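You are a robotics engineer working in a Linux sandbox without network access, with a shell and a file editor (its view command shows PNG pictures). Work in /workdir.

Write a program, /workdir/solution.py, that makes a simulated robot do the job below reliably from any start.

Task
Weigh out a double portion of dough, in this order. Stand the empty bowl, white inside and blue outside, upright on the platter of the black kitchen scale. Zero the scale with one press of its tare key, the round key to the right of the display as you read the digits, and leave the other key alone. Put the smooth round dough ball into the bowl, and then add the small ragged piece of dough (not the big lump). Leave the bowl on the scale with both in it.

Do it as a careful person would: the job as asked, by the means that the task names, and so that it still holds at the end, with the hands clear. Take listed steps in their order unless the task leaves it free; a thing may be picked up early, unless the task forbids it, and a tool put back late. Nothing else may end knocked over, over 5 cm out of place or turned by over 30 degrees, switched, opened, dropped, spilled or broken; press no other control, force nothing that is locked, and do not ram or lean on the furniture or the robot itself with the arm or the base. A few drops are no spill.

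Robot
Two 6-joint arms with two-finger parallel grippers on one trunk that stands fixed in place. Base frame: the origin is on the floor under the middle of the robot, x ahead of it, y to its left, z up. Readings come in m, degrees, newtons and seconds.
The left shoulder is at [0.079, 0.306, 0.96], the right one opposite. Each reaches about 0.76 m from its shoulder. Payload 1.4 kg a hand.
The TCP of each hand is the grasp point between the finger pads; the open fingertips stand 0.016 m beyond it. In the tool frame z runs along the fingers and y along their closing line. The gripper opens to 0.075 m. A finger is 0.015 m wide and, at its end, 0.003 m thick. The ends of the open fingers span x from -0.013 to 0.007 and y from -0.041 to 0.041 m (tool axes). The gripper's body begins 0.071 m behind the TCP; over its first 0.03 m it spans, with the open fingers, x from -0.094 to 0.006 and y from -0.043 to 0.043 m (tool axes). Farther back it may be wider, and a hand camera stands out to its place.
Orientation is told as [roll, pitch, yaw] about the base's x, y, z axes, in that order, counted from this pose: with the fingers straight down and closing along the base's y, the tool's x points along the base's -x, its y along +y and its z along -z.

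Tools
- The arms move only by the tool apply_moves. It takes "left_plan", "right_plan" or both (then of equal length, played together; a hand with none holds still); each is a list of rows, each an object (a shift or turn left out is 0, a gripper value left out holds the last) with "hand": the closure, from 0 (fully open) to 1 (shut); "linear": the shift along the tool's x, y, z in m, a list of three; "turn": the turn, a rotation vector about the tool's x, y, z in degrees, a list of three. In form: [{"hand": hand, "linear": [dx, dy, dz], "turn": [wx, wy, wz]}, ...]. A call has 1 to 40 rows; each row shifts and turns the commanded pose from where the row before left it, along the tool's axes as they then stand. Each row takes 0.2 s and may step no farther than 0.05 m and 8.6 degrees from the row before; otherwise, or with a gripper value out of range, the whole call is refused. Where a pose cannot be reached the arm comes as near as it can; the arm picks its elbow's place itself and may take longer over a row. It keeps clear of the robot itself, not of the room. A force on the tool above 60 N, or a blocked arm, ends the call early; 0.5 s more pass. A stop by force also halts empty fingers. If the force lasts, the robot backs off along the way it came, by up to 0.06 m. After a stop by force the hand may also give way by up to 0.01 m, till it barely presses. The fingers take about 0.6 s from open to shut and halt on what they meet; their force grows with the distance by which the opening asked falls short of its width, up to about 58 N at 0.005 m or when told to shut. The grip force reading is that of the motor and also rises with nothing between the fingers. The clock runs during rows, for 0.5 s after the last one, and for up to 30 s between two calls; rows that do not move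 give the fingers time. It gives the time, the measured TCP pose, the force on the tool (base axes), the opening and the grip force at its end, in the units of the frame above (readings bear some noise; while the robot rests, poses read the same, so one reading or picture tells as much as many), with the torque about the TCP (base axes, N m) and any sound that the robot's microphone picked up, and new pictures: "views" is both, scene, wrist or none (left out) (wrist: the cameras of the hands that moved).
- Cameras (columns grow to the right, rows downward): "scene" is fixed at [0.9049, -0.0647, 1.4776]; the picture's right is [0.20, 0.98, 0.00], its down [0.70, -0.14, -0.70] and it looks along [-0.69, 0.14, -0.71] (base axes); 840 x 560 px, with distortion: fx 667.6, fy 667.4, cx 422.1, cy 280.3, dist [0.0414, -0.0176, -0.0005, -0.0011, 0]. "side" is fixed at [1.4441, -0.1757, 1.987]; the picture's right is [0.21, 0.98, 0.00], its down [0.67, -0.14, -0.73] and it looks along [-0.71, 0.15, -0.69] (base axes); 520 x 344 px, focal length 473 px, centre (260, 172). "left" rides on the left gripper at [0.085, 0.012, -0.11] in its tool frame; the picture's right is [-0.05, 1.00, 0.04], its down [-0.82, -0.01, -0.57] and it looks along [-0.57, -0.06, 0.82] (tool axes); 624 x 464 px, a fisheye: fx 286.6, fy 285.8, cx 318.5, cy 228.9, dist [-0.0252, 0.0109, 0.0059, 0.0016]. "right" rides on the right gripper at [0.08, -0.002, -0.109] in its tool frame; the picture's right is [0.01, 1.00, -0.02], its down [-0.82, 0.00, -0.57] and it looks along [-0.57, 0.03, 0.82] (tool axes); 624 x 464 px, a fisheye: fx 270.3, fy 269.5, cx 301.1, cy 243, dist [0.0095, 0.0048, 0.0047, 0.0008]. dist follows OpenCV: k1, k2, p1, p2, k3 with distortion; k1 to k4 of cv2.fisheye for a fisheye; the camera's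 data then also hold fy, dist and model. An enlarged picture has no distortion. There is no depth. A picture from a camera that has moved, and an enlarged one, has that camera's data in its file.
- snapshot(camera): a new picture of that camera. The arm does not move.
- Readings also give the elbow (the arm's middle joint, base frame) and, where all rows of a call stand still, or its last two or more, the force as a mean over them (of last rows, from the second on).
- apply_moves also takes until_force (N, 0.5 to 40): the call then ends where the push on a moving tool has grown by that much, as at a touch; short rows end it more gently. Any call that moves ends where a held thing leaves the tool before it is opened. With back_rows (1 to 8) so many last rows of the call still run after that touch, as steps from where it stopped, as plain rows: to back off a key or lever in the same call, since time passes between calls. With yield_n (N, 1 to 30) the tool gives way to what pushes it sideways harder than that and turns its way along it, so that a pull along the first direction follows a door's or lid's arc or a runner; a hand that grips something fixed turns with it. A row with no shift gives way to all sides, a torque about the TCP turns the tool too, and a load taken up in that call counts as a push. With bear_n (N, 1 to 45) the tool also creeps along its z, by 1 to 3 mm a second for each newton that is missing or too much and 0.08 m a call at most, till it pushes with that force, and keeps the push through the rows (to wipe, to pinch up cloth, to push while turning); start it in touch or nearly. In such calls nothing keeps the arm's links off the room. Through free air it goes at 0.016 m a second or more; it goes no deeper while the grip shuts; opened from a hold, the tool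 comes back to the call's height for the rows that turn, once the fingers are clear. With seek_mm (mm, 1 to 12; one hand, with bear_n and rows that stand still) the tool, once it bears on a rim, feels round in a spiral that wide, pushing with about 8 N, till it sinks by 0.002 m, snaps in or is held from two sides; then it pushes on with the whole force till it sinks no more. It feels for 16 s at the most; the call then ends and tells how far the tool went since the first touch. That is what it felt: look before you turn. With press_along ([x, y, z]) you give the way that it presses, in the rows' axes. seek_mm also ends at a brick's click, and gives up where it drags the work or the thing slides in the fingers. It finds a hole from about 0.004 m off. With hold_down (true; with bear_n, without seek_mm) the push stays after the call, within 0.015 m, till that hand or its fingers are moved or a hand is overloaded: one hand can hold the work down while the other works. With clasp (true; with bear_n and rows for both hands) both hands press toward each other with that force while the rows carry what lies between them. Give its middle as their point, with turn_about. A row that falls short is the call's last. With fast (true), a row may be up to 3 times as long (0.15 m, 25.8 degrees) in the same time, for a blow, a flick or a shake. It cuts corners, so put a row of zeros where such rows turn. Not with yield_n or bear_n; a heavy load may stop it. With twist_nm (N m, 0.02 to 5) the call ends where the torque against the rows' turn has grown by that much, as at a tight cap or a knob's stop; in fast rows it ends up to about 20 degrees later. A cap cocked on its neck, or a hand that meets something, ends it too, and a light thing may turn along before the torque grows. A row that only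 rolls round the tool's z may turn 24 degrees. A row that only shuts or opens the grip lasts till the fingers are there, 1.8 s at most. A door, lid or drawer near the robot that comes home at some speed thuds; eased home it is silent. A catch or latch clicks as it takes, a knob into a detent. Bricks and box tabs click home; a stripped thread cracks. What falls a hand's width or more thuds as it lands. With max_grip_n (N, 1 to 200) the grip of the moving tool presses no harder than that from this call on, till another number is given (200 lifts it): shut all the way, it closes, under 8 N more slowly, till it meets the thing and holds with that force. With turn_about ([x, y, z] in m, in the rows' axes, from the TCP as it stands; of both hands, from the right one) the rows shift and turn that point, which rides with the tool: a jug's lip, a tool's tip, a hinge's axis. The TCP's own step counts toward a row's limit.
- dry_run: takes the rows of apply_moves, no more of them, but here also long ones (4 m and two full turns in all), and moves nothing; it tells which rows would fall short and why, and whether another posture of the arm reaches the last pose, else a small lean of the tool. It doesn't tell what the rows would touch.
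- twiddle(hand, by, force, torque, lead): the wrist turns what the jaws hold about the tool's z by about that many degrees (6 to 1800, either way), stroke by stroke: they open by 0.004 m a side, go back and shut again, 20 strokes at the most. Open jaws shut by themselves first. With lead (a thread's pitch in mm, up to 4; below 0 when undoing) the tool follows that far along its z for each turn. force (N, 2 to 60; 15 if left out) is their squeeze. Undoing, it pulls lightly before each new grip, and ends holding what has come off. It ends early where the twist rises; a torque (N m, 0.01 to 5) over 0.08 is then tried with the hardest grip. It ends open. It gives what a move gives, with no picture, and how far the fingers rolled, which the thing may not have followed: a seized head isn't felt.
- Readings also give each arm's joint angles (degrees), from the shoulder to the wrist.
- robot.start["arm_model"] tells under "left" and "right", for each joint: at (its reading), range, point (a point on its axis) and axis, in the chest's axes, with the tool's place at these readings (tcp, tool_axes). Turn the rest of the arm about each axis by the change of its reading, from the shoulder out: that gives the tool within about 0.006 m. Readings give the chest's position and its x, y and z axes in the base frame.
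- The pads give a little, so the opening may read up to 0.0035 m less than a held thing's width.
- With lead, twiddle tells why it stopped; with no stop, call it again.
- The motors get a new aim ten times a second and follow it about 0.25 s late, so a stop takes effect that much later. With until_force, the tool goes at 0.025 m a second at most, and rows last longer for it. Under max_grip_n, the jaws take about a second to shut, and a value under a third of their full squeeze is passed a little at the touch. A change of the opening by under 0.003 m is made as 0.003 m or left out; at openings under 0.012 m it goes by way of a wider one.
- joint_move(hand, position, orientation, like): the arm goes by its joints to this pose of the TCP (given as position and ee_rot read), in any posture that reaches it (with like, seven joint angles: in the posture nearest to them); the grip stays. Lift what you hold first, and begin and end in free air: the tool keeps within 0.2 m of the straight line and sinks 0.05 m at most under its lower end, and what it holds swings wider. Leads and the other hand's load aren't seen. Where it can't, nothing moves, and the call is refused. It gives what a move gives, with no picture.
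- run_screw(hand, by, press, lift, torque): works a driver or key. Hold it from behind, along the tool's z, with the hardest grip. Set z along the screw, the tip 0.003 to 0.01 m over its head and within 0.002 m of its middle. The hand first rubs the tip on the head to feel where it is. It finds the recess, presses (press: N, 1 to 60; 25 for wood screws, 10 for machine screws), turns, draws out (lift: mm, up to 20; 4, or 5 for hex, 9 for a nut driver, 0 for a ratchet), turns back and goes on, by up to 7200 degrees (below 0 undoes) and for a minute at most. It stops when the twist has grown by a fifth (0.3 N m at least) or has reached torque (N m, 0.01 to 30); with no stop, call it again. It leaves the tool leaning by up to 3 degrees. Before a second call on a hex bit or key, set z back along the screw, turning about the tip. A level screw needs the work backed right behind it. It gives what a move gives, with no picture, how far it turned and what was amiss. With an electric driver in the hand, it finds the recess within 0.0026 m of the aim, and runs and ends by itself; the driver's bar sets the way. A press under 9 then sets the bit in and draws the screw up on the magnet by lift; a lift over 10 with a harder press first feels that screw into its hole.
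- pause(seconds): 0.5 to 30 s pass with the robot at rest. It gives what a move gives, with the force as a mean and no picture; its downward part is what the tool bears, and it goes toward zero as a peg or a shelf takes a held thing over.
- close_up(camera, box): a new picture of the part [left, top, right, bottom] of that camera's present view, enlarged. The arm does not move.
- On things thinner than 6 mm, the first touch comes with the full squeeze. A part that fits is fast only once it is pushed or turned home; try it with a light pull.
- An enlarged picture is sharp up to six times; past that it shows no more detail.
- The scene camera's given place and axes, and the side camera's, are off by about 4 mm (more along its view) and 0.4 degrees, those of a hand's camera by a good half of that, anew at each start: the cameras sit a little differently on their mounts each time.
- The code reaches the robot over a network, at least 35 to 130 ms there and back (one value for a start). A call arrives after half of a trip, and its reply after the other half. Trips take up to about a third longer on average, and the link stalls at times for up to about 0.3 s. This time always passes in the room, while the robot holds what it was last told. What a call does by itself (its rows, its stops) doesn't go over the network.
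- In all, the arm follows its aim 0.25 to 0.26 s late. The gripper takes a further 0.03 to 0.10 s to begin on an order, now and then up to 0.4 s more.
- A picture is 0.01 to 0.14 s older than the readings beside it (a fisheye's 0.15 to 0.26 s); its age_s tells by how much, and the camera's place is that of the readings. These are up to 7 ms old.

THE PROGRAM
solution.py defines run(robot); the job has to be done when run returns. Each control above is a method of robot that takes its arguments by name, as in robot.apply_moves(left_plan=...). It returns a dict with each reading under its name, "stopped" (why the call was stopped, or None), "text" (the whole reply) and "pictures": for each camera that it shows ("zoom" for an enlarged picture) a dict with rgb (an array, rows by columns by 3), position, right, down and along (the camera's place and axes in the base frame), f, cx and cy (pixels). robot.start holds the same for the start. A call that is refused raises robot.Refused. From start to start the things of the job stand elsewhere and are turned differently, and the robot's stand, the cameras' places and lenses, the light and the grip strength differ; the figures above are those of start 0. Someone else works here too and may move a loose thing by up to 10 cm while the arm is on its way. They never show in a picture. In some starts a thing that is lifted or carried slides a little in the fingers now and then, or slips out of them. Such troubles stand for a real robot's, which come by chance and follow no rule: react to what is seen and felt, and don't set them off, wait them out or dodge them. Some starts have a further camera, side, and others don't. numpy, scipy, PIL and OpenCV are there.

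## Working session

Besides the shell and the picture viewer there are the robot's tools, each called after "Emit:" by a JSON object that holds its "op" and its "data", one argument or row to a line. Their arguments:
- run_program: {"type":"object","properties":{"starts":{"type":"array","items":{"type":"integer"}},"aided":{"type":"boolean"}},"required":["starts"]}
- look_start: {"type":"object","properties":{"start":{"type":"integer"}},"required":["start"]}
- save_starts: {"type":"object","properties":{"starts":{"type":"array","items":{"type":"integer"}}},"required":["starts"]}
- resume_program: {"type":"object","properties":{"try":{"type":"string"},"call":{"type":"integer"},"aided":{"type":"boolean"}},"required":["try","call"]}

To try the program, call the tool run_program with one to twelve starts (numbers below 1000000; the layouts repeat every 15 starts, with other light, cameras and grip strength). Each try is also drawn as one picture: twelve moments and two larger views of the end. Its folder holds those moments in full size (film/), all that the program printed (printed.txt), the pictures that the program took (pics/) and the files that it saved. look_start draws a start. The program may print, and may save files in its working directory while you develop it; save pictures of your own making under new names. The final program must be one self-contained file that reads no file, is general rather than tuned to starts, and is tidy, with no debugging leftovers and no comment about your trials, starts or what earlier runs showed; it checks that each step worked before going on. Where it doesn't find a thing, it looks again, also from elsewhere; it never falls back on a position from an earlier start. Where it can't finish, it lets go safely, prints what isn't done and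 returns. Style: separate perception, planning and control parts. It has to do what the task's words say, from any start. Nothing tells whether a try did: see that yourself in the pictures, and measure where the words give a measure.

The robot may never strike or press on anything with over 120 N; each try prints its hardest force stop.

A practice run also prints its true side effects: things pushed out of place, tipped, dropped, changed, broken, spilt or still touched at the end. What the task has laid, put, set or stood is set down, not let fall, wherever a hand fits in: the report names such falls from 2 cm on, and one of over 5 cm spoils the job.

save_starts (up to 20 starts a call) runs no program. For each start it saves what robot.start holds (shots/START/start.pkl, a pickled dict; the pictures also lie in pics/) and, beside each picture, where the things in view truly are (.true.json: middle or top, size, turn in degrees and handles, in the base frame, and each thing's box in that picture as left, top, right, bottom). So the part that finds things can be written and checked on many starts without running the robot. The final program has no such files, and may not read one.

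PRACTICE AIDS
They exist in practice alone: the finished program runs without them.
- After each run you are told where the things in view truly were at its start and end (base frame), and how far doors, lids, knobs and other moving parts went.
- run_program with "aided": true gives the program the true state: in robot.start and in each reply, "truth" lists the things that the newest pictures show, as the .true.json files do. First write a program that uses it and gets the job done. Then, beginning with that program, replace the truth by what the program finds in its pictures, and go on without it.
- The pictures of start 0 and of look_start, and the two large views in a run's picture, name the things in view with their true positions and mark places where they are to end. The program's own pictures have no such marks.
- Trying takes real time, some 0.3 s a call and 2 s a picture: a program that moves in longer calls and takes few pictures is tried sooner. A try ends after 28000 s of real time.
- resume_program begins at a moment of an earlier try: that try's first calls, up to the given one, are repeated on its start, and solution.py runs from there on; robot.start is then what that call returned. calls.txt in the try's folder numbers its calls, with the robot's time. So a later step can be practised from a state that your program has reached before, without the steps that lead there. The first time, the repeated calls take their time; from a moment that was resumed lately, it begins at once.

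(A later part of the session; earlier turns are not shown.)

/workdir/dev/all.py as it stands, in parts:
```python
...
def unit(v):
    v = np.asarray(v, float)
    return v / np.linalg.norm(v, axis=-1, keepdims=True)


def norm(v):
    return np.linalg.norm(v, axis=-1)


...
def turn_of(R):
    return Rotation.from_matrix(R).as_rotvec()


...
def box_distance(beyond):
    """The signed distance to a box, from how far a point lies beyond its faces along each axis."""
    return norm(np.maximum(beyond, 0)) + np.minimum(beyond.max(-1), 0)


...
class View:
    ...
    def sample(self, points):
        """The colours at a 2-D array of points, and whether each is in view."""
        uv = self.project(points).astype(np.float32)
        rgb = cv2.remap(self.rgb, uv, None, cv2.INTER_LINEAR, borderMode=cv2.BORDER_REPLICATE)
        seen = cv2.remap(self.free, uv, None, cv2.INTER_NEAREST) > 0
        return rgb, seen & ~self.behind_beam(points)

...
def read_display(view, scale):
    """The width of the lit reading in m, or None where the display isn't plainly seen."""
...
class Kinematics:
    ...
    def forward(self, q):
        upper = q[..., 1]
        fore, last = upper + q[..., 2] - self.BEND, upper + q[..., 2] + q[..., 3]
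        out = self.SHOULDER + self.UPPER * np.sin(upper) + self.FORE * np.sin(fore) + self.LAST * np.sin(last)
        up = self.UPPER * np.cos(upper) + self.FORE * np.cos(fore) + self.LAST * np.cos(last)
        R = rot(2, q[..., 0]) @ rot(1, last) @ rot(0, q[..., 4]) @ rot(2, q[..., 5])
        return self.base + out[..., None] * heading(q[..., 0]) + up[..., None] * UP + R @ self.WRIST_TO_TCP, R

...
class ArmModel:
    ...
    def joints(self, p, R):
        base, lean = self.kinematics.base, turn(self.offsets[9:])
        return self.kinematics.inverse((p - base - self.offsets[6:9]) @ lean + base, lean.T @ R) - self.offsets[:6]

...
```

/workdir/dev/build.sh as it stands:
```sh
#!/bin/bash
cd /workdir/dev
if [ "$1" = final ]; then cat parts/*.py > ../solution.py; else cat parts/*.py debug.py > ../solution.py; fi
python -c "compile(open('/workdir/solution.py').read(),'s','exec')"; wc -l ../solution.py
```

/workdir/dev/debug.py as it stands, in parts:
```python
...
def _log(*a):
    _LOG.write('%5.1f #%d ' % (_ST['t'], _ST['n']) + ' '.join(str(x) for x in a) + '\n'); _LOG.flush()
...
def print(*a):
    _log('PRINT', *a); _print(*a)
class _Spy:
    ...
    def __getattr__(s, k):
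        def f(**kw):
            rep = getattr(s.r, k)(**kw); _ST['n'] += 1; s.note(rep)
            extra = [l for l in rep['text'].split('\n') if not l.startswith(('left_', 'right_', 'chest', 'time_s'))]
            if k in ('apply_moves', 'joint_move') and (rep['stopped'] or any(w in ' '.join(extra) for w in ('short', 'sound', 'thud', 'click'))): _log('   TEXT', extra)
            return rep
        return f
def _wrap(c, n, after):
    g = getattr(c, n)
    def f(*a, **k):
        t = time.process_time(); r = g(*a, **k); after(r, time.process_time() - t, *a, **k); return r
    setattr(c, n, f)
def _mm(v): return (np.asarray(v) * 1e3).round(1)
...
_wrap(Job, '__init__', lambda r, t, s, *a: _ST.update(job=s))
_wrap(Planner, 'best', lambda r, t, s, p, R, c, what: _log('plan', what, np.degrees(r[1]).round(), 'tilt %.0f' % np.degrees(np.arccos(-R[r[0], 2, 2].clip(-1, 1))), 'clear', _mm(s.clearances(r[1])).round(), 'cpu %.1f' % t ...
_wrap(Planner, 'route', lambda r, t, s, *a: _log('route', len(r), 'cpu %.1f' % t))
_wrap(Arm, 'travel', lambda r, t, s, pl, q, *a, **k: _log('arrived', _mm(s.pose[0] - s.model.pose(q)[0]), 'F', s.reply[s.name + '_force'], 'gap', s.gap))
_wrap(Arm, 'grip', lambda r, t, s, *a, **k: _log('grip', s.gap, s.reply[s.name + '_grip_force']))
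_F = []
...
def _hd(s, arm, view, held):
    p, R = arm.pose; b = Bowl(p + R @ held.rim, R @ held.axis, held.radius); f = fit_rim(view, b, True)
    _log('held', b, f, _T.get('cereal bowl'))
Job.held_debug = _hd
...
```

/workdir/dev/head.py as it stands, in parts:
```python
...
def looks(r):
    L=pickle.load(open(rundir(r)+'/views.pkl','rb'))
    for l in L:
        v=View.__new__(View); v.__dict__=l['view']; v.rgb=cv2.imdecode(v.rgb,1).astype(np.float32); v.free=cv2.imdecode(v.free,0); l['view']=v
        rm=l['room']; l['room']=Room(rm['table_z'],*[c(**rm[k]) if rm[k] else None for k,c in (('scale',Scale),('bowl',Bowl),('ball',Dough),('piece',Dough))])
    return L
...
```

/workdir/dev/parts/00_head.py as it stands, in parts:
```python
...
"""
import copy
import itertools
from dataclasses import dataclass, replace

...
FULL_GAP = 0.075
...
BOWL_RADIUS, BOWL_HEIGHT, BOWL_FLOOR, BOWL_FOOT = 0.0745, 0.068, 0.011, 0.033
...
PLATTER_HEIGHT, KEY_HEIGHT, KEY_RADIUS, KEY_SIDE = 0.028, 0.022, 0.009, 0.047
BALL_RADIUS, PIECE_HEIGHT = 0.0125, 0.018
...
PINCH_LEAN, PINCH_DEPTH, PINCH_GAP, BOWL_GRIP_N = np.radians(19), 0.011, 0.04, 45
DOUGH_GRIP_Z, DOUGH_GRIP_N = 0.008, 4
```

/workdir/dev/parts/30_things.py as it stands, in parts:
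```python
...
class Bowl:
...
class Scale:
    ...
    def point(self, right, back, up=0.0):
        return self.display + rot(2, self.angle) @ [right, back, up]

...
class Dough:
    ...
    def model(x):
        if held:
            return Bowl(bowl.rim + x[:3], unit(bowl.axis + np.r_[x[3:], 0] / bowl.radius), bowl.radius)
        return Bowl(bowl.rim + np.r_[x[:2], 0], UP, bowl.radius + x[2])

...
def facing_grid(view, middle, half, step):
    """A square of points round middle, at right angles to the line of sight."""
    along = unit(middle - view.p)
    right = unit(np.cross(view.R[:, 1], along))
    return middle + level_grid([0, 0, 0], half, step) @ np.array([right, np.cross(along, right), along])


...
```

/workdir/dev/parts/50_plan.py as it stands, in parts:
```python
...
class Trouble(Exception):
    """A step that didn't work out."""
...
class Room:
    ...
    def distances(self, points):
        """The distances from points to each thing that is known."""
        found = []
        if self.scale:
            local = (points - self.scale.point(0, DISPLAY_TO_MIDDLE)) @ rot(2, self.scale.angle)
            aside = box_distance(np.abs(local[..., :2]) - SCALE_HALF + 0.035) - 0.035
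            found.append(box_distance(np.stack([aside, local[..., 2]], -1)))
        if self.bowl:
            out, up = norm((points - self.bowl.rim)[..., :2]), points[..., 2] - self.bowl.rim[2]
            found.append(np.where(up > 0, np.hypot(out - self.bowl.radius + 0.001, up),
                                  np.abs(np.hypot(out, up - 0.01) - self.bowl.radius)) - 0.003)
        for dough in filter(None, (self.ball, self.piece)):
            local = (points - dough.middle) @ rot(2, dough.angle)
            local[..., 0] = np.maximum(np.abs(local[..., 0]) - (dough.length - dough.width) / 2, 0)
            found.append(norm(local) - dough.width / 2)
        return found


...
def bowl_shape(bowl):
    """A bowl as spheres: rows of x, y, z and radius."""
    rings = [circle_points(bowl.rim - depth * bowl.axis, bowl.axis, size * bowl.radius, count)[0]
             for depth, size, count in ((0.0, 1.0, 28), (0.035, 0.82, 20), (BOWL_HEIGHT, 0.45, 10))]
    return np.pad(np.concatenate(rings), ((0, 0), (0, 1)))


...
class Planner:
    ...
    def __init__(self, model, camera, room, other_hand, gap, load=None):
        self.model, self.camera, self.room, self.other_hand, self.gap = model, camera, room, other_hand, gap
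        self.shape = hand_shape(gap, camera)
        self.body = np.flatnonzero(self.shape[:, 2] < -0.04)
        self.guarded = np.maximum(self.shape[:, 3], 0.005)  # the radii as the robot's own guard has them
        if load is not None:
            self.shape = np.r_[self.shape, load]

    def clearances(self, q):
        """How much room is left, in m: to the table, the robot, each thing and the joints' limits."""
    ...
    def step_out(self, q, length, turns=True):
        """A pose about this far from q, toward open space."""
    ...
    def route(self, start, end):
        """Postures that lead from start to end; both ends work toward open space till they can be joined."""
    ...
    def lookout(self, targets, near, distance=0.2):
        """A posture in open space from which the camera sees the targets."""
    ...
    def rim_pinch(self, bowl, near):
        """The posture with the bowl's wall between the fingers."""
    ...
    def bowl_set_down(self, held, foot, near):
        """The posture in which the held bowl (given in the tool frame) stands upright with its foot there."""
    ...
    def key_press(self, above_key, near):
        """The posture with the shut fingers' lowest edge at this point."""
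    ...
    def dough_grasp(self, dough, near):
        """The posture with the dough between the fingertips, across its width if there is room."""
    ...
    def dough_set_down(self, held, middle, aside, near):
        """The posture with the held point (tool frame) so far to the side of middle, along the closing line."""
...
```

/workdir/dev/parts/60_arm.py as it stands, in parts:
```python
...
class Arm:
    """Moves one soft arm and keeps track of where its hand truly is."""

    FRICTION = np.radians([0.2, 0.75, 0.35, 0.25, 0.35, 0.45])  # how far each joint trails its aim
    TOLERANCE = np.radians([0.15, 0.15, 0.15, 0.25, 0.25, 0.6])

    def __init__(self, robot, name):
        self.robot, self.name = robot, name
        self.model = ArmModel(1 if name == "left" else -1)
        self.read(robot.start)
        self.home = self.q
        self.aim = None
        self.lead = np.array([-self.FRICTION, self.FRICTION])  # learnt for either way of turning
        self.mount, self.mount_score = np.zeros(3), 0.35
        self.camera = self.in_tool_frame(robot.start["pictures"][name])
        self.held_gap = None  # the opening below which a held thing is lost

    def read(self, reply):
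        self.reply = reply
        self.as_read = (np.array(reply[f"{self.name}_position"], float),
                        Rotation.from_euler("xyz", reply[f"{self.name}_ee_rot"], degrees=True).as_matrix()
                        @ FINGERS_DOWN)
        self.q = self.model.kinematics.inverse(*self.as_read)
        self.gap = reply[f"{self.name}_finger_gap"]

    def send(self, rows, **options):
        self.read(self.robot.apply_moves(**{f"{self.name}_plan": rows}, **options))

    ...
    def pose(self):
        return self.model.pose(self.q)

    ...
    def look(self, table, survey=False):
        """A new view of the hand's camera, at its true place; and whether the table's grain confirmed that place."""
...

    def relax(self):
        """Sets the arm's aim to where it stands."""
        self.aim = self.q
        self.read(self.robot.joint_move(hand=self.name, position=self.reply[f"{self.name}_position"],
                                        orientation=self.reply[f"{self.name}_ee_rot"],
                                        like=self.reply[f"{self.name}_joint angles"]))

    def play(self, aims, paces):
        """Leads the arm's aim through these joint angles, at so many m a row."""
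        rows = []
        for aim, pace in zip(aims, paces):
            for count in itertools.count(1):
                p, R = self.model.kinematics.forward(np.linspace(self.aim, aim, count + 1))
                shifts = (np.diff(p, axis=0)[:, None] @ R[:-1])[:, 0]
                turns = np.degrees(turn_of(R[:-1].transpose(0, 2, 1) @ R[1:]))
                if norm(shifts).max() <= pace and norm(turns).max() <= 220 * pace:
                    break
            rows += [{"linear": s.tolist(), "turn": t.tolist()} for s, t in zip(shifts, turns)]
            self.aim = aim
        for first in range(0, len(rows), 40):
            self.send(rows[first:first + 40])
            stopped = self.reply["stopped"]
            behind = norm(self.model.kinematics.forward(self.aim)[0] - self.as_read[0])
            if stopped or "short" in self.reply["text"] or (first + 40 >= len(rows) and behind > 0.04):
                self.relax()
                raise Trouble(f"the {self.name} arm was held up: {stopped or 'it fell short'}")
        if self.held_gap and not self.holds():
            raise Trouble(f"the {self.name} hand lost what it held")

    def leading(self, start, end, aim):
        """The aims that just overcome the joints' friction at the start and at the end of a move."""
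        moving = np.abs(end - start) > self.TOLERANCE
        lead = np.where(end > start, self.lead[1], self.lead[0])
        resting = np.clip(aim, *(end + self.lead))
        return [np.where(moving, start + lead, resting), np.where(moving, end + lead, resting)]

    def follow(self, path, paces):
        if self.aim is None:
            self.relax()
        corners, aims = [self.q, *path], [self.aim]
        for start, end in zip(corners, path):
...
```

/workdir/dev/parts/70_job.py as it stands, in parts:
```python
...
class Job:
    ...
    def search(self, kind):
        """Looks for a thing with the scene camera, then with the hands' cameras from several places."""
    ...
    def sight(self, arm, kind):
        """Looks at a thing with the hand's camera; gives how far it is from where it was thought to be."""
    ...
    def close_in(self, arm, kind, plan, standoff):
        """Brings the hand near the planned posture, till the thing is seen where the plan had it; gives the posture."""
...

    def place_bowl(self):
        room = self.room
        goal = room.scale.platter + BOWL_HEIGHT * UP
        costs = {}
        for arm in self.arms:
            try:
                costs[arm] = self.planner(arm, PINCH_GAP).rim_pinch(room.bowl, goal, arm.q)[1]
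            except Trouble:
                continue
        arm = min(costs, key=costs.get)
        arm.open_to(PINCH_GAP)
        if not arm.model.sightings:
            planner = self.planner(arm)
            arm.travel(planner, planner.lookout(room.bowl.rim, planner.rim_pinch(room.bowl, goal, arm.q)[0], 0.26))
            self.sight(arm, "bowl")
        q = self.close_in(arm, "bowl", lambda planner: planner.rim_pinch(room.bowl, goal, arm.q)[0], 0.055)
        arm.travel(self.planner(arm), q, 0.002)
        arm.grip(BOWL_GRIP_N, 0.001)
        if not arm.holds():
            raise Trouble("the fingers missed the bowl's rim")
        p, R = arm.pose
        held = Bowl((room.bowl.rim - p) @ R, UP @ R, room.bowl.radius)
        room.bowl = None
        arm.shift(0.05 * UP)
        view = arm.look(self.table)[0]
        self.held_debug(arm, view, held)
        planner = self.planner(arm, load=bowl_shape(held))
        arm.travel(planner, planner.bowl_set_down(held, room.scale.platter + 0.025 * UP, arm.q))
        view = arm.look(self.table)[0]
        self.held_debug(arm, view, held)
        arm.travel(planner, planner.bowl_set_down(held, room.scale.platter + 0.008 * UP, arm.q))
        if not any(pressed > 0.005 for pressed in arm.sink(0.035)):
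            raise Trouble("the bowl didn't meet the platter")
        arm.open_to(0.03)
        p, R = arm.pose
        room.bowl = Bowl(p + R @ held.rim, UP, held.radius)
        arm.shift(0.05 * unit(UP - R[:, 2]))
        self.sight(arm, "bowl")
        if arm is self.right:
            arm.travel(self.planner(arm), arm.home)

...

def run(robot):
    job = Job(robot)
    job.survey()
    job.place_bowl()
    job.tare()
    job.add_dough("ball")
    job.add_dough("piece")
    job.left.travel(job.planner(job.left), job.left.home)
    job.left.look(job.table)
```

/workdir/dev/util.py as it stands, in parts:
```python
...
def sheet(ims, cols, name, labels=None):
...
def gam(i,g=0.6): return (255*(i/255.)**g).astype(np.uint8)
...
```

```bash
cd /workdir/dev; python - <<'E'
s=open('parts/50_plan.py').read()
s=s.replace('''            local[..., 0] = np.maximum(np.abs(local[..., 0]) - (dough.length - dough.width) / 2, 0)
            found.append(norm(local) - dough.width / 2)
''','''            half = np.array([dough.length / 2, dough.width / 2, norm(dough.middle - dough.foot) + 0.001])
            found.append(norm(local) * (1 - 1 / (norm(local / half) + 1e-9)))
''')
s=s.replace('''            found.append(box_distance(np.stack([aside, local[..., 2]], -1)))
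''','''            found.append(box_distance(np.stack([aside, local[..., 2]], -1)))
            found.append(norm(points - self.scale.point(-KEY_SIDE, 0)) - KEY_RADIUS - 0.004)
''')
open('parts/50_plan.py','w').write(s)

s=open('parts/60_arm.py').read()
s=s.replace('''    TOLERANCE =''','''    STIFFNESS = np.array([70, 70, 70, 15, 14, 8])  # N m for each radian
    TOLERANCE =''')
s=s.replace('''        self.held_gap = None  # the opening below which a held thing is lost
''','''        self.weight, self.weight_at = 0.0, np.zeros(3)  # of a load, in N and in the tool frame
''')
a=s.index("    def relax(self)")
s=s[:a]+'''    def relax(self):
        """Sets the arm's aim to where it stands."""
        self.aim = self.q
        with contextlib.suppress(self.robot.Refused):
            self.read(self.robot.joint_move(hand=self.name, position=self.reply[f"{self.name}_position"],
                                            orientation=self.reply[f"{self.name}_ee_rot"],
                                            like=self.reply[f"{self.name}_joint angles"]))

    def rows_through(self, aims):
        p, R = self.model.kinematics.forward(np.asarray(aims))
        shifts = (np.diff(p, axis=0)[:, None] @ R[:-1])[:, 0]
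        turns = np.degrees(turn_of(R[:-1].transpose(0, 2, 1) @ R[1:]))
        return [{"linear": s.tolist(), "turn": t.tolist()} for s, t in zip(shifts, turns)]

    def play(self, corners, paces):
        """Leads the aim through these postures at so many m a row, as far as the robot's own guard lets it go."""
        aims = [self.aim]
        for corner, pace in zip(corners, paces):
            count = 1
            while any(norm(row["linear"]) > pace or norm(row["turn"]) > 220 * pace
                      for row in self.rows_through(np.linspace(aims[-1], corner, count + 1))):
                count += 1
            aims += list(np.linspace(aims[-1], corner, count + 1)[1:])
        for first in range(0, len(aims) - 1, 40):
            rows = self.rows_through(aims[first:first + 41])
            short = re.search(r"short: rows? (\\d+)", self.robot.dry_run(**{f"{self.name}_plan": rows})["text"])
            rows = rows[:int(short[1]) - 1] if short else rows
            self.aim = aims[first + len(rows)]
            self.send(rows or [{}])
            stopped = self.reply["stopped"]
            if stopped:
                self.relax()
                raise Trouble(f"the {self.name} arm was stopped: {stopped}")
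            if short:
                break

    def sag(self, q):
        """How far the load pulls each joint from its aim."""
        p, R = self.model.kinematics.forward(q + 1e-4 * np.eye(7, 6))
        heights = (p + R @ self.weight_at)[:, 2]
        return -self.weight * (heights[:6] - heights[6]) / 1e-4 / self.STIFFNESS

    def leading(self, start, end, aim):
        """The aims that just overcome friction and sag at the start and at the end of a move."""
        moving = np.abs(end - start) > self.TOLERANCE
        leads = self.lead - self.sag(end)
        lead = np.where(end > start, leads[1], leads[0])
        resting = np.clip(aim, *(end + leads))
        return [np.where(moving, start + lead, resting), np.where(moving, end + lead, resting)]

    def follow(self, path, paces):
        if self.aim is None:
            self.relax()
        corners, aims = [self.q, *path], [self.aim]
        for start, end in zip(corners, path):
            aims += self.leading(start, end, aims[-1])
        self.play(aims[1:], [pace for pair in zip([0.012] * len(path), paces) for pace in pair])
        if norm(self.model.pose(path[-1])[0] - self.pose[0]) > 0.03:
            self.play([self.q - self.sag(self.q)], [0.012])
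            raise Trouble(f"the {self.name} arm was held up on its way")
        lag = np.clip(self.aim + self.sag(self.q) - self.q, -3 * self.FRICTION, 3 * self.FRICTION)
        for k, way in enumerate((-1, 1)):
            moved = way * (corners[-1] - corners[-2]) > self.TOLERANCE
            band = np.clip(way * (lag - self.lead[1 - k]), self.FRICTION, 2.5 * self.FRICTION)
            self.lead[k, moved], self.lead[1 - k, moved] = lag[moved], (lag - way * band)[moved]

    def settle(self, q, within):
        """Works off what friction and sag leave of the way to q."""
        for _ in range(3):
            if norm(self.model.pose(q)[0] - self.pose[0]) > within:
                self.follow([q], [0.01])

    def travel(self, planner, q, within=0.005):
        path = planner.route(self.q, q)
        lengths = norm(np.diff(self.model.pose(np.array([self.q, *path]))[0], axis=0))
        self.follow(path, np.clip(lengths / 4, 0.008, 0.02 if planner.laden else 0.03))
        self.settle(q, within)

    def shift(self, by):
        p, R = self.pose
        q = self.model.joints(p + by, R)
        self.follow([q], [0.008])
        self.settle(q, 0.006)

    def sink(self, depth, step):
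        """Lowers the aim step by step; yields how far it lies below the hand once that has come to a stand."""
        start, (p, R) = self.q, self.pose
        way = self.model.joints(p - 0.01 * UP, R) - start
        aim = self.leading(start, start + way, self.aim)[0]
        for sunk in np.arange(step, depth, step):
            before = self.pose[0][2]
            self.play([aim + way * sunk / 0.01], [0.005])
            now = self.pose[0][2]
            yield now - (p[2] - sunk) if before - now < 0.4 * step else 0.0

    def set_gap(self, gap, force=200):
        self.send([{"hand": float(np.clip(1 - gap / FULL_GAP, 0, 1))}], max_grip_n=force)
        if force < 200:
            self.send([{}, {}])


'''
open('parts/60_arm.py','w').write(s)
s=open('parts/00_head.py').read()
s=s.replace("import copy\nimport itertools\n","import contextlib\nimport copy\nimport itertools\nimport re\n").replace("DOUGH_GRIP_Z, DOUGH_GRIP_N = 0.008, 4","DOUGH_GRIP_Z = 0.008")
open('parts/00_head.py','w').write(s)
s=open('parts/50_plan.py').read()
s=s.replace('''        if load is not None:
            self.shape''','''        self.laden = load is not None
        if self.laden:
            self.shape''')
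open('parts/50_plan.py','w').write(s)

s=open('parts/70_job.py').read()
a=s.index("    def place_bowl"); b=s.index("def run(robot)")
s=s[:a]+'''    def place_bowl(self):
        room = self.room
        placed = replace(room.bowl, rim=room.scale.platter + BOWL_HEIGHT * UP)
        arm = min(self.arms, key=lambda arm: max(norm((bowl.rim - arm.model.kinematics.base)[:2])
                                                 for bowl in (room.bowl, placed)))
        arm.set_gap(PINCH_GAP)
        planner = self.planner(arm)
        arm.travel(planner, planner.lookout(room.bowl.rim, planner.rim_pinch(room.bowl, arm.q), 0.22))
        self.sight(arm, "bowl")
        q = self.close_in(arm, "bowl", lambda planner: planner.rim_pinch(room.bowl, arm.q), 0.055)
        arm.travel(self.planner(arm), q, 0.003)
        arm.set_gap(0.0, BOWL_GRIP_N)
        if arm.gap < 0.002:
            raise Trouble("the fingers missed the bowl's rim")
        p, R = arm.pose
        held = Bowl((room.bowl.rim - p) @ R, UP @ R, room.bowl.radius)
        room.bowl = None
        arm.weight, arm.weight_at = 3.0, held.rim - 0.035 * held.axis
        arm.shift(0.025 * UP)
        view = arm.look(self.table)[0]
        self.held_debug(arm, view, held)
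        planner = self.planner(arm, load=bowl_shape(held))
        arm.travel(planner, planner.bowl_set_down(held, room.scale.platter + 0.025 * UP, arm.q), 0.008)
        view = arm.look(self.table)[0]
        self.held_debug(arm, view, held)
        arm.travel(planner, planner.bowl_set_down(held, room.scale.platter + 0.008 * UP, arm.q))
        if not any(pressed > 0.004 for pressed in arm.sink(0.035, 0.003)):
            raise Trouble("the bowl didn't meet the platter")
        arm.weight = 0.0
        arm.play([arm.q], [0.004])
        arm.set_gap(0.03)
        p, R = arm.pose
        room.bowl = Bowl(p + R @ held.rim, UP, held.radius)
        arm.shift(0.05 * unit(UP - R[:, 2]))
        self.sight(arm, "bowl")
        if arm is self.right:
            arm.travel(self.planner(arm), arm.home)

    def tare(self):
        arm, room = self.left, self.room
        arm.set_gap(0.0)

        def press(planner):
            return planner.key_press(room.scale.tare_key + 0.006 * UP, arm.q)

        planner = self.planner(arm)
        panel = [room.scale.point(side, 0) for side in (-KEY_SIDE, 0, KEY_SIDE)] + [room.bowl.foot + 0.025 * UP]
        self.lookout = planner.lookout(panel, press(planner), 0.24)
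        arm.travel(planner, self.lookout)
        self.sight(arm, "scale")
        arm.travel(self.planner(arm), self.close_in(arm, "scale", press, 0.02), 0.002)
        clicked = False
        for pressed in arm.sink(0.035, 0.002):
            if clicked or pressed > 0.02:
                break
            clicked = "click" in arm.reply["text"]
        arm.shift(0.015 * UP)
        arm.travel(self.planner(arm), self.lookout)
        _log("display", read_display(arm.look(self.table)[0], room.scale))

    def add_dough(self, kind):
        arm, room = self.left, self.room
        if not getattr(room, kind):
            self.search(kind)
        gap = 0.041 if kind == "ball" else 0.05

        def grasp(planner):
            return planner.dough_grasp(getattr(room, kind), arm.q)

        arm.set_gap(gap)
        planner = self.planner(arm)
        arm.travel(planner, planner.lookout(getattr(room, kind).middle, grasp(planner)))
        self.sight(arm, kind)
        arm.travel(self.planner(arm), self.close_in(arm, kind, grasp, 0.03), 0.002)
        arm.look(self.table)
        dough = getattr(room, kind)
        arm.set_gap(0.77 * dough.width if kind == "ball" else 0.62 * dough.width)
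        p, R = arm.pose
        held = (dough.middle - p) @ R * [1, 0, 1]
        setattr(room, kind, None)
        planner = self.planner(arm, load=np.array([[*held, 0.009]]))
        arm.travel(planner, planner.step_out(arm.q, 0.03, False))
        arm.look(self.table)
        middle = room.bowl.foot + (BOWL_FLOOR + BALL_RADIUS + 0.004) * UP
        arm.travel(planner, planner.dough_set_down(held, middle + (kind == "piece") * 0.005 * UP, 0.028 if kind == "piece" else 0.0, arm.q), 0.003)
        arm.look(self.table)
        arm.set_gap(arm.gap + 0.014)
        arm.shift(0.07 * UP)
        arm.look(self.table)
        arm.travel(self.planner(arm), self.lookout)
        _log("display", read_display(arm.look(self.table)[0], room.scale))


'''+s[b:]
open('parts/70_job.py','w').write(s)
s=open('debug.py').read()
s=s.replace("_wrap(Arm, 'grip'","_wrap(Arm, 'set_gap'")
s=s.replace("""lambda r, t, s, p, R, c, what: _log('plan', what, np.degrees(r[1]).round(), 'tilt %.0f' % np.degrees(np.arccos(-R[r[0], 2, 2].clip(-1, 1))), 'clear', _mm(s.clearances(r[1])).round(), 'cpu %.1f' % t))""",
"""lambda r, t, s, *a: _log('plan', a[-1], np.degrees(r).round().astype(int), 'ypr', Rotation.from_matrix(s.model.pose(r)[1] @ FINGERS_DOWN).as_euler('ZYX', degrees=True).round().astype(int), 'clear', _mm(s.clearances(r)).round().astype(int), 'cpu %.1f' % t))""")
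s=s.replace("            return rep\n","            if k == 'dry_run' and 'short' in rep['text']: _log('   DRY', rep['text'][:200])\n            return rep\n")
s=s.replace("_log('held', b, f, _T.get('cereal bowl'))","_log('held', _mm(b.rim), b.axis, f and (_mm(f.rim - b.rim).tolist(), f.axis.round(3).tolist(), round(float(f.score), 2)))")
open('debug.py','w').write(s)
E
./build.sh
```

```text
1395 ../solution.py
```

Emit:
{"op": "run_program", "data": {
  "starts": [10,2,3,14,5,21],
  "aided": true
}}

```text
start 10: the program ran to its end; ended at 193 s after 137 calls; force stops 0; side effects: none; picture: runs/015_start10/film.png
truly, at the start (base frame, m): cereal bowl middle [0.358, -0.356, 0.75], turned -165.0 degrees; scale platter top [0.332, -0.094, 0.744], turned 175.0 degrees; tare key middle [0.294, 0.013, 0.737], slid to -0.0 (shut 0.0, open 0.002); dough ball middle [0.264, 0.154, 0.728]; torn dough piece middle [0.363, 0.155, 0.724]; power key middle [0.388, 0.005, 0.737], slid to -0.0 (shut 0.0, open 0.002); kitchen scale middle [0.334, -0.064, 0.73], turned 175.0 degrees
truly, at the end (base frame, m): cereal bowl middle [0.327, -0.092, 0.778], turned 151.0 degrees; scale platter top [0.332, -0.094, 0.744], turned 175.0 degrees; tare key middle [0.294, 0.013, 0.737], slid to -0.0 (shut 0.0, open 0.002); dough ball middle [0.327, -0.097, 0.764]; torn dough piece middle [0.361, 0.159, 0.725]; power key middle [0.388, 0.005, 0.737], slid to -0.0 (shut 0.0, open 0.002); kitchen scale middle [0.334, -0.064, 0.73], turned 175.0 degrees
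truly, parts that move: tare key slides from 0 (shut) to 2 (open) mm: -0 at the start, -0 to 1.3 on the way, -0 at the end; power key slides from 0 (shut) to 2 (open) mm: -0 at the start, -0 to -0 on the way, -0 at the end

start 2: the program ran to its end; ended at 183 s after 127 calls; force stops 0; side effects: dough piece is still touched; picture: runs/015_start2/film.png
truly, at the start (base frame, m): cereal bowl middle [0.583, -0.106, 0.759], turned 115.0 degrees; scale platter top [0.384, 0.07, 0.753], turned -147.0 degrees; tare key middle [0.288, 0.13, 0.746], slid to -0.0 (shut 0.0, open 0.002); dough ball middle [0.169, 0.208, 0.737]; torn dough piece middle [0.242, 0.276, 0.733]; power key middle [0.366, 0.182, 0.746], slid to -0.0 (shut 0.0, open 0.002); kitchen scale middle [0.367, 0.095, 0.739], turned -147.0 degrees; dough lump middle [0.397, 0.51, 0.751]; dough tray middle [0.425, 0.494, 0.733], turned 136.0 degrees
truly, at the end (base frame, m): cereal bowl middle [0.392, 0.065, 0.787], turned -171.0 degrees; scale platter top [0.384, 0.07, 0.753], turned -147.0 degrees; tare key middle [0.288, 0.13, 0.746], slid to -0.0 (shut 0.0, open 0.002); dough ball middle [0.393, 0.064, 0.774]; torn dough piece middle [0.242, 0.274, 0.735]; power key middle [0.366, 0.182, 0.746], slid to -0.0 (shut 0.0, open 0.002); kitchen scale middle [0.367, 0.095, 0.739], turned -147.0 degrees; dough lump middle [0.397, 0.51, 0.751]; dough tray middle [0.425, 0.494, 0.733], turned 136.0 degrees
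truly, parts that move: tare key slides from 0 (shut) to 2 (open) mm: -0 at the start, -0 to 1.5 on the way, -0 at the end; power key slides from 0 (shut) to 2 (open) mm: -0 at the start, -0 to -0 on the way, -0 at the end
EXC Trouble('the left arm was stopped: stopped in row 1 (left hand): the held thing left the tool; the commanded pose is now the measured one')

start 3: the program ran to its end; ended at 37 s after 25 calls; force stops 0; side effects: none; picture: runs/015_start3/film.png
truly, at the start (base frame, m): cereal bowl middle [0.556, 0.033, 0.763], turned 46.0 degrees; scale platter top [0.351, 0.244, 0.757], turned -129.0 degrees; tare key middle [0.241, 0.273, 0.75], slid to -0.0 (shut 0.0, open 0.002); dough ball middle [0.142, 0.404, 0.741]; torn dough piece middle [0.222, 0.462, 0.737]; power key middle [0.301, 0.346, 0.75], slid to -0.0 (shut 0.0, open 0.002); kitchen scale middle [0.328, 0.263, 0.743], turned -129.0 degrees; dough lump middle [0.405, 0.675, 0.755]; dough tray middle [0.43, 0.656, 0.737], turned 129.0 degrees
truly, at the end (base frame, m): cereal bowl middle [0.385, 0.224, 0.791], turned 113.0 degrees; scale platter top [0.35, 0.245, 0.757], turned -129.0 degrees; tare key middle [0.24, 0.274, 0.75], slid to -0.0 (shut 0.0, open 0.002); dough ball middle [0.142, 0.404, 0.741]; torn dough piece middle [0.222, 0.462, 0.737]; kitchen scale middle [0.326, 0.264, 0.743], turned -129.0 degrees; power key middle [0.299, 0.347, 0.75], slid to -0.0 (shut 0.0, open 0.002); ball tray middle [0.726, 0.277, 0.737], turned 131.0 degrees
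truly, parts that move: tare key slides from 0 (shut) to 2 (open) mm: -0 at the start, -0 to -0 on the way, -0 at the end; power key slides from 0 (shut) to 2 (open) mm: -0 at the start, -0 to -0 on the way, -0 at the end
EXC Trouble('the left arm was stopped: stopped in row 15 (left hand): the held thing left the tool; the commanded pose is now the measured one')

start 14: the program ran to its end; ended at 203 s after 134 calls; force stops 0; side effects: none; picture: runs/015_start14/film.png
truly, at the start (base frame, m): cereal bowl middle [0.435, -0.041, 0.747], turned -70.0 degrees; scale platter top [0.33, 0.13, 0.74], turned -154.0 degrees; tare key middle [0.243, 0.203, 0.734], slid to -0.0 (shut 0.0, open 0.002); dough ball middle [0.136, 0.281, 0.725]; torn dough piece middle [0.215, 0.342, 0.72]; power key middle [0.328, 0.244, 0.734], slid to -0.0 (shut 0.0, open 0.002); dough lump middle [0.39, 0.561, 0.739]; kitchen scale middle [0.317, 0.157, 0.727], turned -154.0 degrees; dough tray middle [0.416, 0.542, 0.721], turned 130.0 degrees
truly, at the end (base frame, m): cereal bowl middle [0.33, 0.128, 0.774], turned -88.0 degrees; scale platter top [0.33, 0.13, 0.74], turned -154.0 degrees; tare key middle [0.243, 0.203, 0.734], slid to -0.0 (shut 0.0, open 0.002); dough ball middle [0.169, 0.274, 0.727]; torn dough piece middle [0.312, 0.12, 0.759]; power key middle [0.327, 0.244, 0.734], slid to -0.0 (shut 0.0, open 0.002); dough lump middle [0.39, 0.561, 0.739]; kitchen scale middle [0.317, 0.157, 0.727], turned -154.0 degrees; dough tray middle [0.416, 0.542, 0.721], turned 130.0 degrees
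truly, parts that move: tare key slides from 0 (shut) to 2 (open) mm: -0 at the start, -0 to 1.5 on the way, -0 at the end; power key slides from 0 (shut) to 2 (open) mm: -0 at the start, -0 to -0 on the way, -0 at the end

start 5: the program ran to its end; ended at 178 s after 114 calls; force stops 0; side effects: none; picture: runs/015_start5/film.png
truly, at the start (base frame, m): cereal bowl middle [0.481, -0.076, 0.758], turned -134.0 degrees; scale platter top [0.375, 0.173, 0.751], turned -129.0 degrees; tare key middle [0.265, 0.201, 0.744], slid to -0.0 (shut 0.0, open 0.002); dough ball middle [0.176, 0.33, 0.736]; torn dough piece middle [0.258, 0.386, 0.731]; power key middle [0.324, 0.275, 0.744], slid to -0.0 (shut 0.0, open 0.002); kitchen scale middle [0.352, 0.192, 0.737], turned -129.0 degrees; dough lump middle [0.445, 0.595, 0.749]
truly, at the end (base frame, m): cereal bowl middle [0.374, 0.173, 0.785], turned -157.0 degrees; scale platter top [0.375, 0.173, 0.751], turned -129.0 degrees; tare key middle [0.265, 0.201, 0.744], slid to -0.0 (shut 0.0, open 0.002); dough ball middle [0.196, 0.33, 0.737]; torn dough piece middle [0.39, 0.191, 0.768]; power key middle [0.324, 0.275, 0.744], slid to -0.0 (shut 0.0, open 0.002); kitchen scale middle [0.352, 0.192, 0.737], turned -129.0 degrees; dough lump middle [0.445, 0.595, 0.749]
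truly, parts that move: tare key slides from 0 (shut) to 2 (open) mm: -0 at the start, -0 to 1.5 on the way, -0 at the end; power key slides from 0 (shut) to 2 (open) mm: -0 at the start, -0 to -0 on the way, -0 at the end

start 21: the program ran to its end; ended at 176 s after 119 calls; force stops 0; side effects: none; picture: runs/015_start21/film.png
truly, at the start (base frame, m): cereal bowl middle [0.522, -0.174, 0.752], turned 125.0 degrees; scale platter top [0.351, 0.112, 0.745], turned -130.0 degrees; tare key middle [0.242, 0.143, 0.739], slid to -0.0 (shut 0.0, open 0.002); dough ball middle [0.156, 0.272, 0.73]; torn dough piece middle [0.238, 0.328, 0.725]; power key middle [0.302, 0.215, 0.739], slid to -0.0 (shut 0.0, open 0.002); kitchen scale middle [0.328, 0.132, 0.732], turned -130.0 degrees; dough lump middle [0.425, 0.536, 0.744]; dough tray middle [0.451, 0.516, 0.726], turned 127.0 degrees
truly, at the end (base frame, m): cereal bowl middle [0.355, 0.111, 0.779], turned -113.0 degrees; scale platter top [0.351, 0.112, 0.745], turned -130.0 degrees; tare key middle [0.242, 0.143, 0.739], slid to -0.0 (shut 0.0, open 0.002); dough ball middle [0.348, 0.088, 0.763]; torn dough piece middle [0.37, 0.132, 0.763]; power key middle [0.302, 0.215, 0.739], slid to -0.0 (shut 0.0, open 0.002); kitchen scale middle [0.328, 0.132, 0.732], turned -130.0 degrees; dough lump middle [0.425, 0.536, 0.744]; dough tray middle [0.451, 0.516, 0.726], turned 127.0 degrees
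truly, parts that move: tare key slides from 0 (shut) to 2 (open) mm: -0 at the start, -0 to 1.5 on the way, -0 at the end; power key slides from 0 (shut) to 2 (open) mm: -0 at the start, -0 to -0 on the way, -0 at the end
```

```bash
cd /workdir/dev; cat > sg.py <<'E'
from head import *
# crops between the fingers for low looks
ims=[];lab=[]
for s in map(int,sys.argv[1:]):
    for i,l in enumerate(looks(s)):
        p,R=l['pose']
        if p[2]-l['z']<.075 and l['gap']>.012:
            v=l['view']; ims.append(gam(v.sample(facing_grid(v,p+R@[0,0,.018],.045,.0005))[0],.7)); lab.append('%d/%d g%.0f z%.0f'%(s,i,l['gap']*1e3,(p[2]-l['z'])*1e3))
sheet(ims,8,'a.png',lab)
E
python sg.py 10 14 5 21 2; cd ../runs;  sed '/Traceback/,$d' 015_start3/log.txt | grep -v "route\|find" | tail -16 | cut -c1-250; for s in 5 14; do grep -v "route" 015_start$s/log.txt | grep -A22 "grip 0.04[01]" | tail -15 | cut -c1-190; done
```

```text
 11.5 #5 arrived [ 0.4 -0.7 -0.5] F [-7.5, 8.6, -0.3] gap 0.04
 12.3 #6 look 1 left ok area 0.108 jump [8.1 3.8 0. ] tcp [507.7  45.8 152. ] cpu 0.9
 12.3 #6 plan take the bowl [-41  54  71  37 -13  37] ypr [-81  -4  19] clear [ 34 250 108 144 280  15 417 412 741  88 115] cpu 0.6
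 18.8 #10 arrived [0.5 0.  0.5] F [-1.2, 1.2, 0.1] gap 0.04
 19.6 #11 look 2 left ok area 0.039 jump [-0.9  1.6 -0.6] tcp [474.3  -1.6 104.4] cpu 0.8
 19.6 #11 plan take the bowl [-42  58  64  41 -15  31] ypr [-75  -4  19] clear [ 34 251  97 146 286  15 420 418 739  88  97] cpu 0.6
 25.8 #17 arrived [ 0.  -1.2  1.2] F [-8.7, 8.2, 1.1] gap 0.04
 27.4 #18    truth moved cereal bowl [0.56, 0.027, 0.765] 2
 28.3 #19 grip 0.011 39.2
 30.4 #21    truth moved cereal bowl [0.556, 0.03, 0.784] 1
 31.1 #22 look 3 left ok area 0.035 jump [-1.  -2.1 -0.9] tcp [484.8  14.9  78.3] cpu 0.8
 31.1 #22 held [553.7  29.9 816. ] [ 0.0218 -0.0031  0.9998] ([4.5, -5.2, 0.0], [-0.025, -0.014, 1.0], 1.0)
 31.1 #22 plan set the bowl down [-34  20 116  42 -20 -19] ypr [-20  -3  18] clear [ 53  86 121  31  70 201 192 233 145 110] cpu 0.6
 36.5 #24    truth moved cereal bowl [0.385, 0.224, 0.791] 0
 36.5 #24    TEXT ["left joints allow a turn about the tool's z of: [140.0, -100.0]", 'stopped in row 15 (left hand): the held thing left the tool; the commanded pose is now the measured one']
 37.3 #25 PRINT EXC Trouble('the left arm was stopped: stopped in row 15 (left hand): the held thing left the tool; the commanded pose is now the measured one')
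 88.5 #64 look 10 left ok area 0.053 jump [ 0.3 -0.2 -0. ] tcp [191.3 337.7  45.4] cpu 0.9
 88.5 #64 find ball hand [175.1 326.6 738.2] err [-0.9 -3.4  2.2] score 0.77 cpu 0.3
 88.5 #64 plan take the dough ball [ 17  35 137  34   2  -3] ypr [19 26  0] clear [ 3 15 17 25 43 96  9 11 33 28 95] cpu 0.6
 92.4 #66 arrived [0.4 0.  0.1] F [0.5, 0.8, 1.1] gap 0.0414
 93.2 #67 look 11 left ok area 0.016 jump [-0.9  0.5  0.8] tcp [177.9 328.3  20.6] cpu 0.7
 95.6 #68    truth moved dough ball [0.176, 0.327, 0.736] None
 95.6 #68 grip 0.0184 1.3
 97.5 #70    truth moved dough ball [0.195, 0.329, 0.761] None
 97.5 #70 arrived [ 4.5  1.5 -1. ] F [2.2, 1.7, -4.0] gap 0.0182
 98.3 #71    truth moved dough ball [0.196, 0.33, 0.737] None
 98.3 #71 look 12 left ok area 0.056 jump [ 0.5 -0.1 -1. ] tcp [196.9 328.6  44.9] cpu 0.9
 98.3 #71 plan set the dough down [-21  34 106  38   1  -8] ypr [-14  -2   0] clear [ 46 112 165  24  90  10 214 320 107 126] cpu 0.6
112.4 #75 arrived [1.2 0.1 0.7] F [-0.1, 0.8, 2.8] gap 0.0212
113.2 #76 look 13 left ok area 0.061 jump [-1.3  0.8  0.8] tcp [371.  173.3  64.5] cpu 0.8
115.0 #77 grip 0.0352 0.1
 94.8 #74 arrived [ 2.2  0.6 -1.8] F [-1.1, -2.0, 2.2] gap 0.041
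 95.7 #75 look 10 left ok area 0.032 jump [ 1.6 -0.7 -0.3] tcp [173.4 280.6  33.6] cpu 0.7
 95.7 #75 find ball hand NONE cpu 0.2
 95.7 #75 plan take the dough ball [  0  45 136  36   0 -18] ypr [28 35 14] clear [ 1  7 20 21 41 65  7  5  3  2 97] cpu 0.6
 95.7 #76    DRY left hand would fall short: row 7 (row 7: the arm would meet the robot's body; short by 0.007 m and 0.0 degrees; no clear posture reaches the last pose from here; it does wi
 99.3 #78    DRY left hand would fall short: row 2 (row 2: the arm would meet the robot's body; short by 0.006 m and 1.0 degrees; no clear posture reaches the last pose from here; it does wi
100.3 #80    DRY left hand would fall short: row 2 (row 2: the arm would meet the robot's body; short by 0.006 m and 1.0 degrees; no clear posture reaches the last pose from here; it does wi
101.2 #82    DRY left hand would fall short: row 2 (row 2: the arm would meet the robot's body; short by 0.006 m and 1.0 degrees; no clear posture reaches the last pose from here; it does wi
102.2 #83 arrived [ 4.8 -1.1  4.6] F [0.6, -1.2, 1.7] gap 0.041
103.1 #84 look 11 left NOT REGISTERED area 0.006 jump [0. 0. 0.] tcp [149.2 279.9  25.5] cpu 1.3
105.5 #85 grip 0.0221 0.3
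107.8 #87    truth moved dough ball [0.162, 0.275, 0.728] None
107.8 #87 arrived [ 2.7  0.6 -2.2] F [-0.6, -0.6, -1.2] gap 0.0221
108.6 #88 look 12 left ok area 0.034 jump [-0.   0.  -0.3] tcp [173.  280.6  44.3] cpu 0.9
108.6 #88 plan set the dough down [-31  33 109  39  -2 -19] ypr [-8  0  0] clear [ 46  86 162  24  94  11 218 239 116 124] cpu 0.6
```

View /workdir/view/a.png

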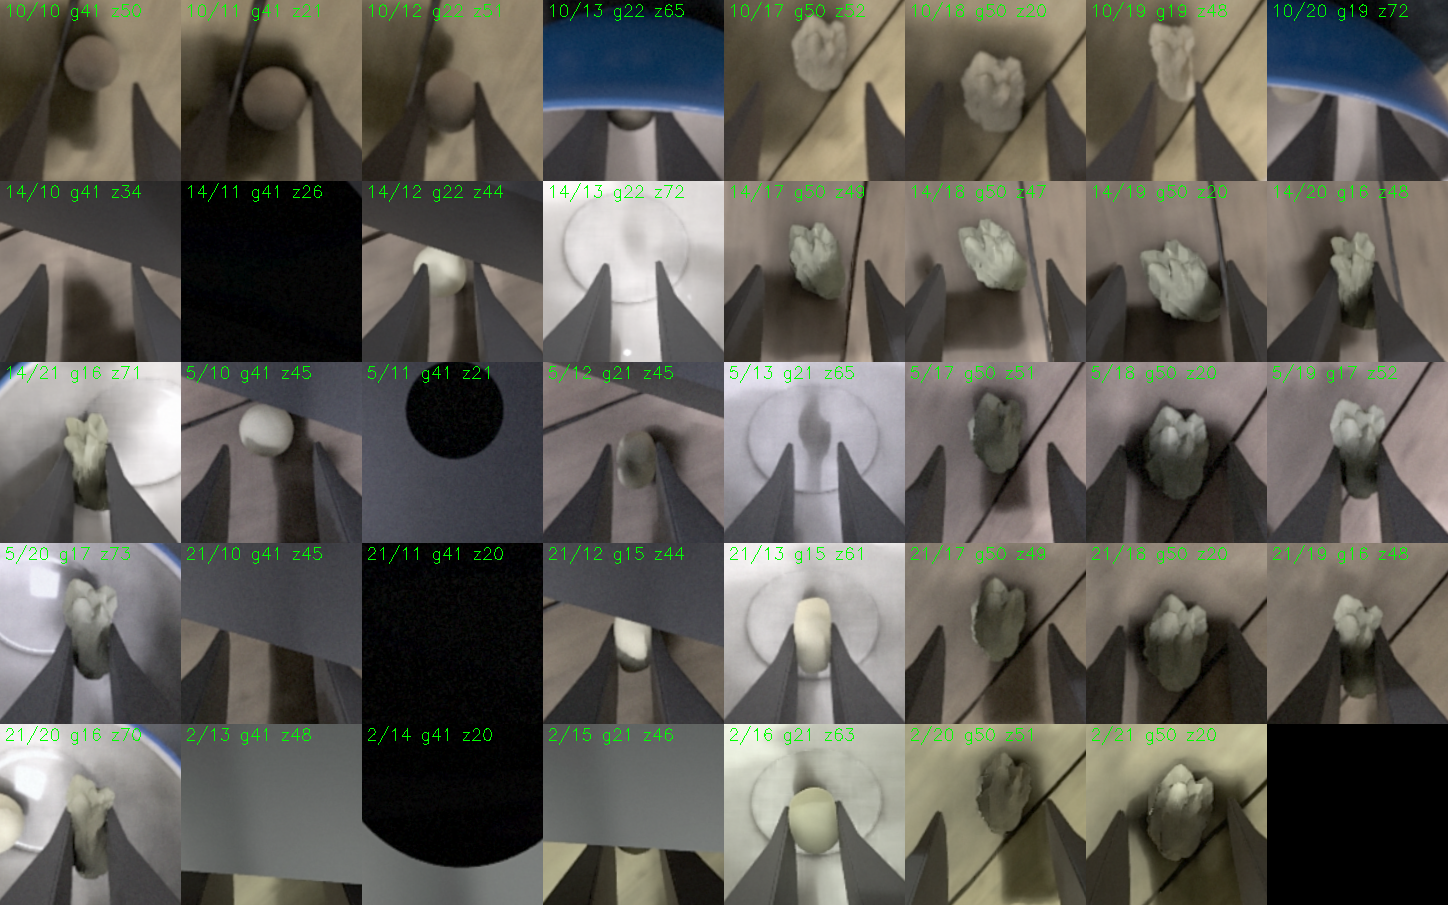

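```bash
cd /workdir/dev; cat > t_j.py <<'E'
from head import *
for s in (10,14,5,21,2):
    L=looks(s)
    for i,l in enumerate(L):
        if l['pose'][0][2]-l['z']<.027:
            d=l['room'].ball or l['room'].piece
            print(s,i,d.kind,'w %.1f'%(d.width*1e3),'asked %.1f'%(d.width*(770 if d.kind=='ball' else 620)),[round(k['gap']*1e3,1) for k in L[i+1:i+3]])
E
python t_j.py; cd ../runs; for s in 10 2 21; do grep -A5 "grip 0.0[12][0-9]* [0-9]\." 015_start$s/log.txt | grep -v "route\|plan" | cut -c1-150 | tail -9; echo; done
cat > ../solution.py <<'E'
def run(robot):
    def g(r): return round(r['left_finger_gap']*1e3,1)
    def go(*gs,**k):
        r=robot.apply_moves(left_plan=[{'hand':1-x/75} if x else {} for x in gs],**k); return g(r),r['time_s'],r['left_grip_force']
    print(go(21),[go(0) for _ in range(4)])
    print([g(robot.apply_moves(left_plan=[{'linear':[0,0,-.003]}])) for _ in range(5)])
    print([g(robot.apply_moves(left_plan=[{}],views='wrist')) for _ in range(2)])
    print(go(20),go(19),go(18),go(17),go(0),go(0))
    print(go(41),go(38,35,32,29,26,23,20,17,14),[go(0) for _ in range(4)])
E
```

```text
10 11 ball w 29.0 asked 22.3 [22.4, 22.4]
10 18 piece w 28.0 asked 17.3 [18.6, 18.6]
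14 11 ball w 29.0 asked 22.3 [22.1, 22.1]
14 19 piece w 28.9 asked 17.9 [16.3, 16.3]
5 11 ball w 26.0 asked 20.0 [21.2, 21.2]
5 18 piece w 28.3 asked 17.6 [17.3, 17.3]
21 11 ball w 22.0 asked 16.9 [15.4, 15.4]
21 18 piece w 29.1 asked 18.0 [16.3, 16.2]
2 14 ball w 28.0 asked 21.6 [21.2, 21.2]
2 21 piece w 25.0 asked 15.5 []
109.6 #93 grip 0.0226 0.3
111.3 #95    truth moved dough ball [0.264, 0.154, 0.758] None
111.3 #95 arrived [0.9 0.3 1.6] F [-1.0, -0.9, -2.4] gap 0.0224
112.0 #96 look 12 left ok area 0.043 jump [-0.  -0.3 -0.1] tcp [262.3 148.5  50.9] cpu 0.7
--
161.5 #119 grip 0.0186 0.1
163.2 #121    truth moved torn dough piece [0.361, 0.159, 0.725] None
163.2 #121 arrived [-0.4  1.5 -1.3] F [0.2, -0.1, -2.0] gap 0.0186
164.0 #122 look 19 left ok area 0.038 jump [ 0.1 -0.2 -0.9] tcp [362.1 153.3  48. ] cpu 0.6

131.0 #94    truth moved dough ball [0.184, 0.205, 0.763] None
131.0 #94 arrived [ 0.9 -0.5 -0.1] F [-3.6, -1.6, -0.7] gap 0.0212
131.9 #95 look 15 left ok area 0.044 jump [-0.8 -0.6  0. ] tcp [188.7 208.7  46.5] cpu 0.7
--
180.5 #124 grip 0.0156 1.6
181.8 #126    TEXT ["left joints allow a turn about the tool's z of: [130.0, -110.0]", 'stopped in row 1 (left hand): the held thing left the tool; th
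182.7 #127 PRINT EXC Trouble('the left arm was stopped: stopped in row 1 (left hand): the held thing left the tool; the commanded pose is now the meas
182.7 #127 Traceback (most recent call last):
  File "solution.py", line 1393, in run

121.0 #86    truth moved dough ball [0.348, 0.088, 0.763] None
121.8 #87 look 14 left ok area 0.112 jump [ 0.5 -0.2 -0.2] tcp [347.9 114.  128.3] cpu 0.9
126.7 #89 arrived [-0.5 -0.   1. ] F [2.6, -1.6, -1.1] gap 0.0293
127.5 #90 look 15 left ok area 0.065 jump [-0.7 -1.1  0.5] tcp [257.   97.3 157.6] cpu 0.8
--
145.5 #101 grip 0.019 0.7
147.1 #103    truth moved torn dough piece [0.24, 0.328, 0.755] None
147.1 #103 arrived [ 0.2  0.  -1.3] F [0.2, 0.0, -2.1] gap 0.0163
147.9 #104 look 19 left ok area 0.048 jump [0.  0.4 0.3] tcp [236.6 330.3  48.4] cpu 0.8
```

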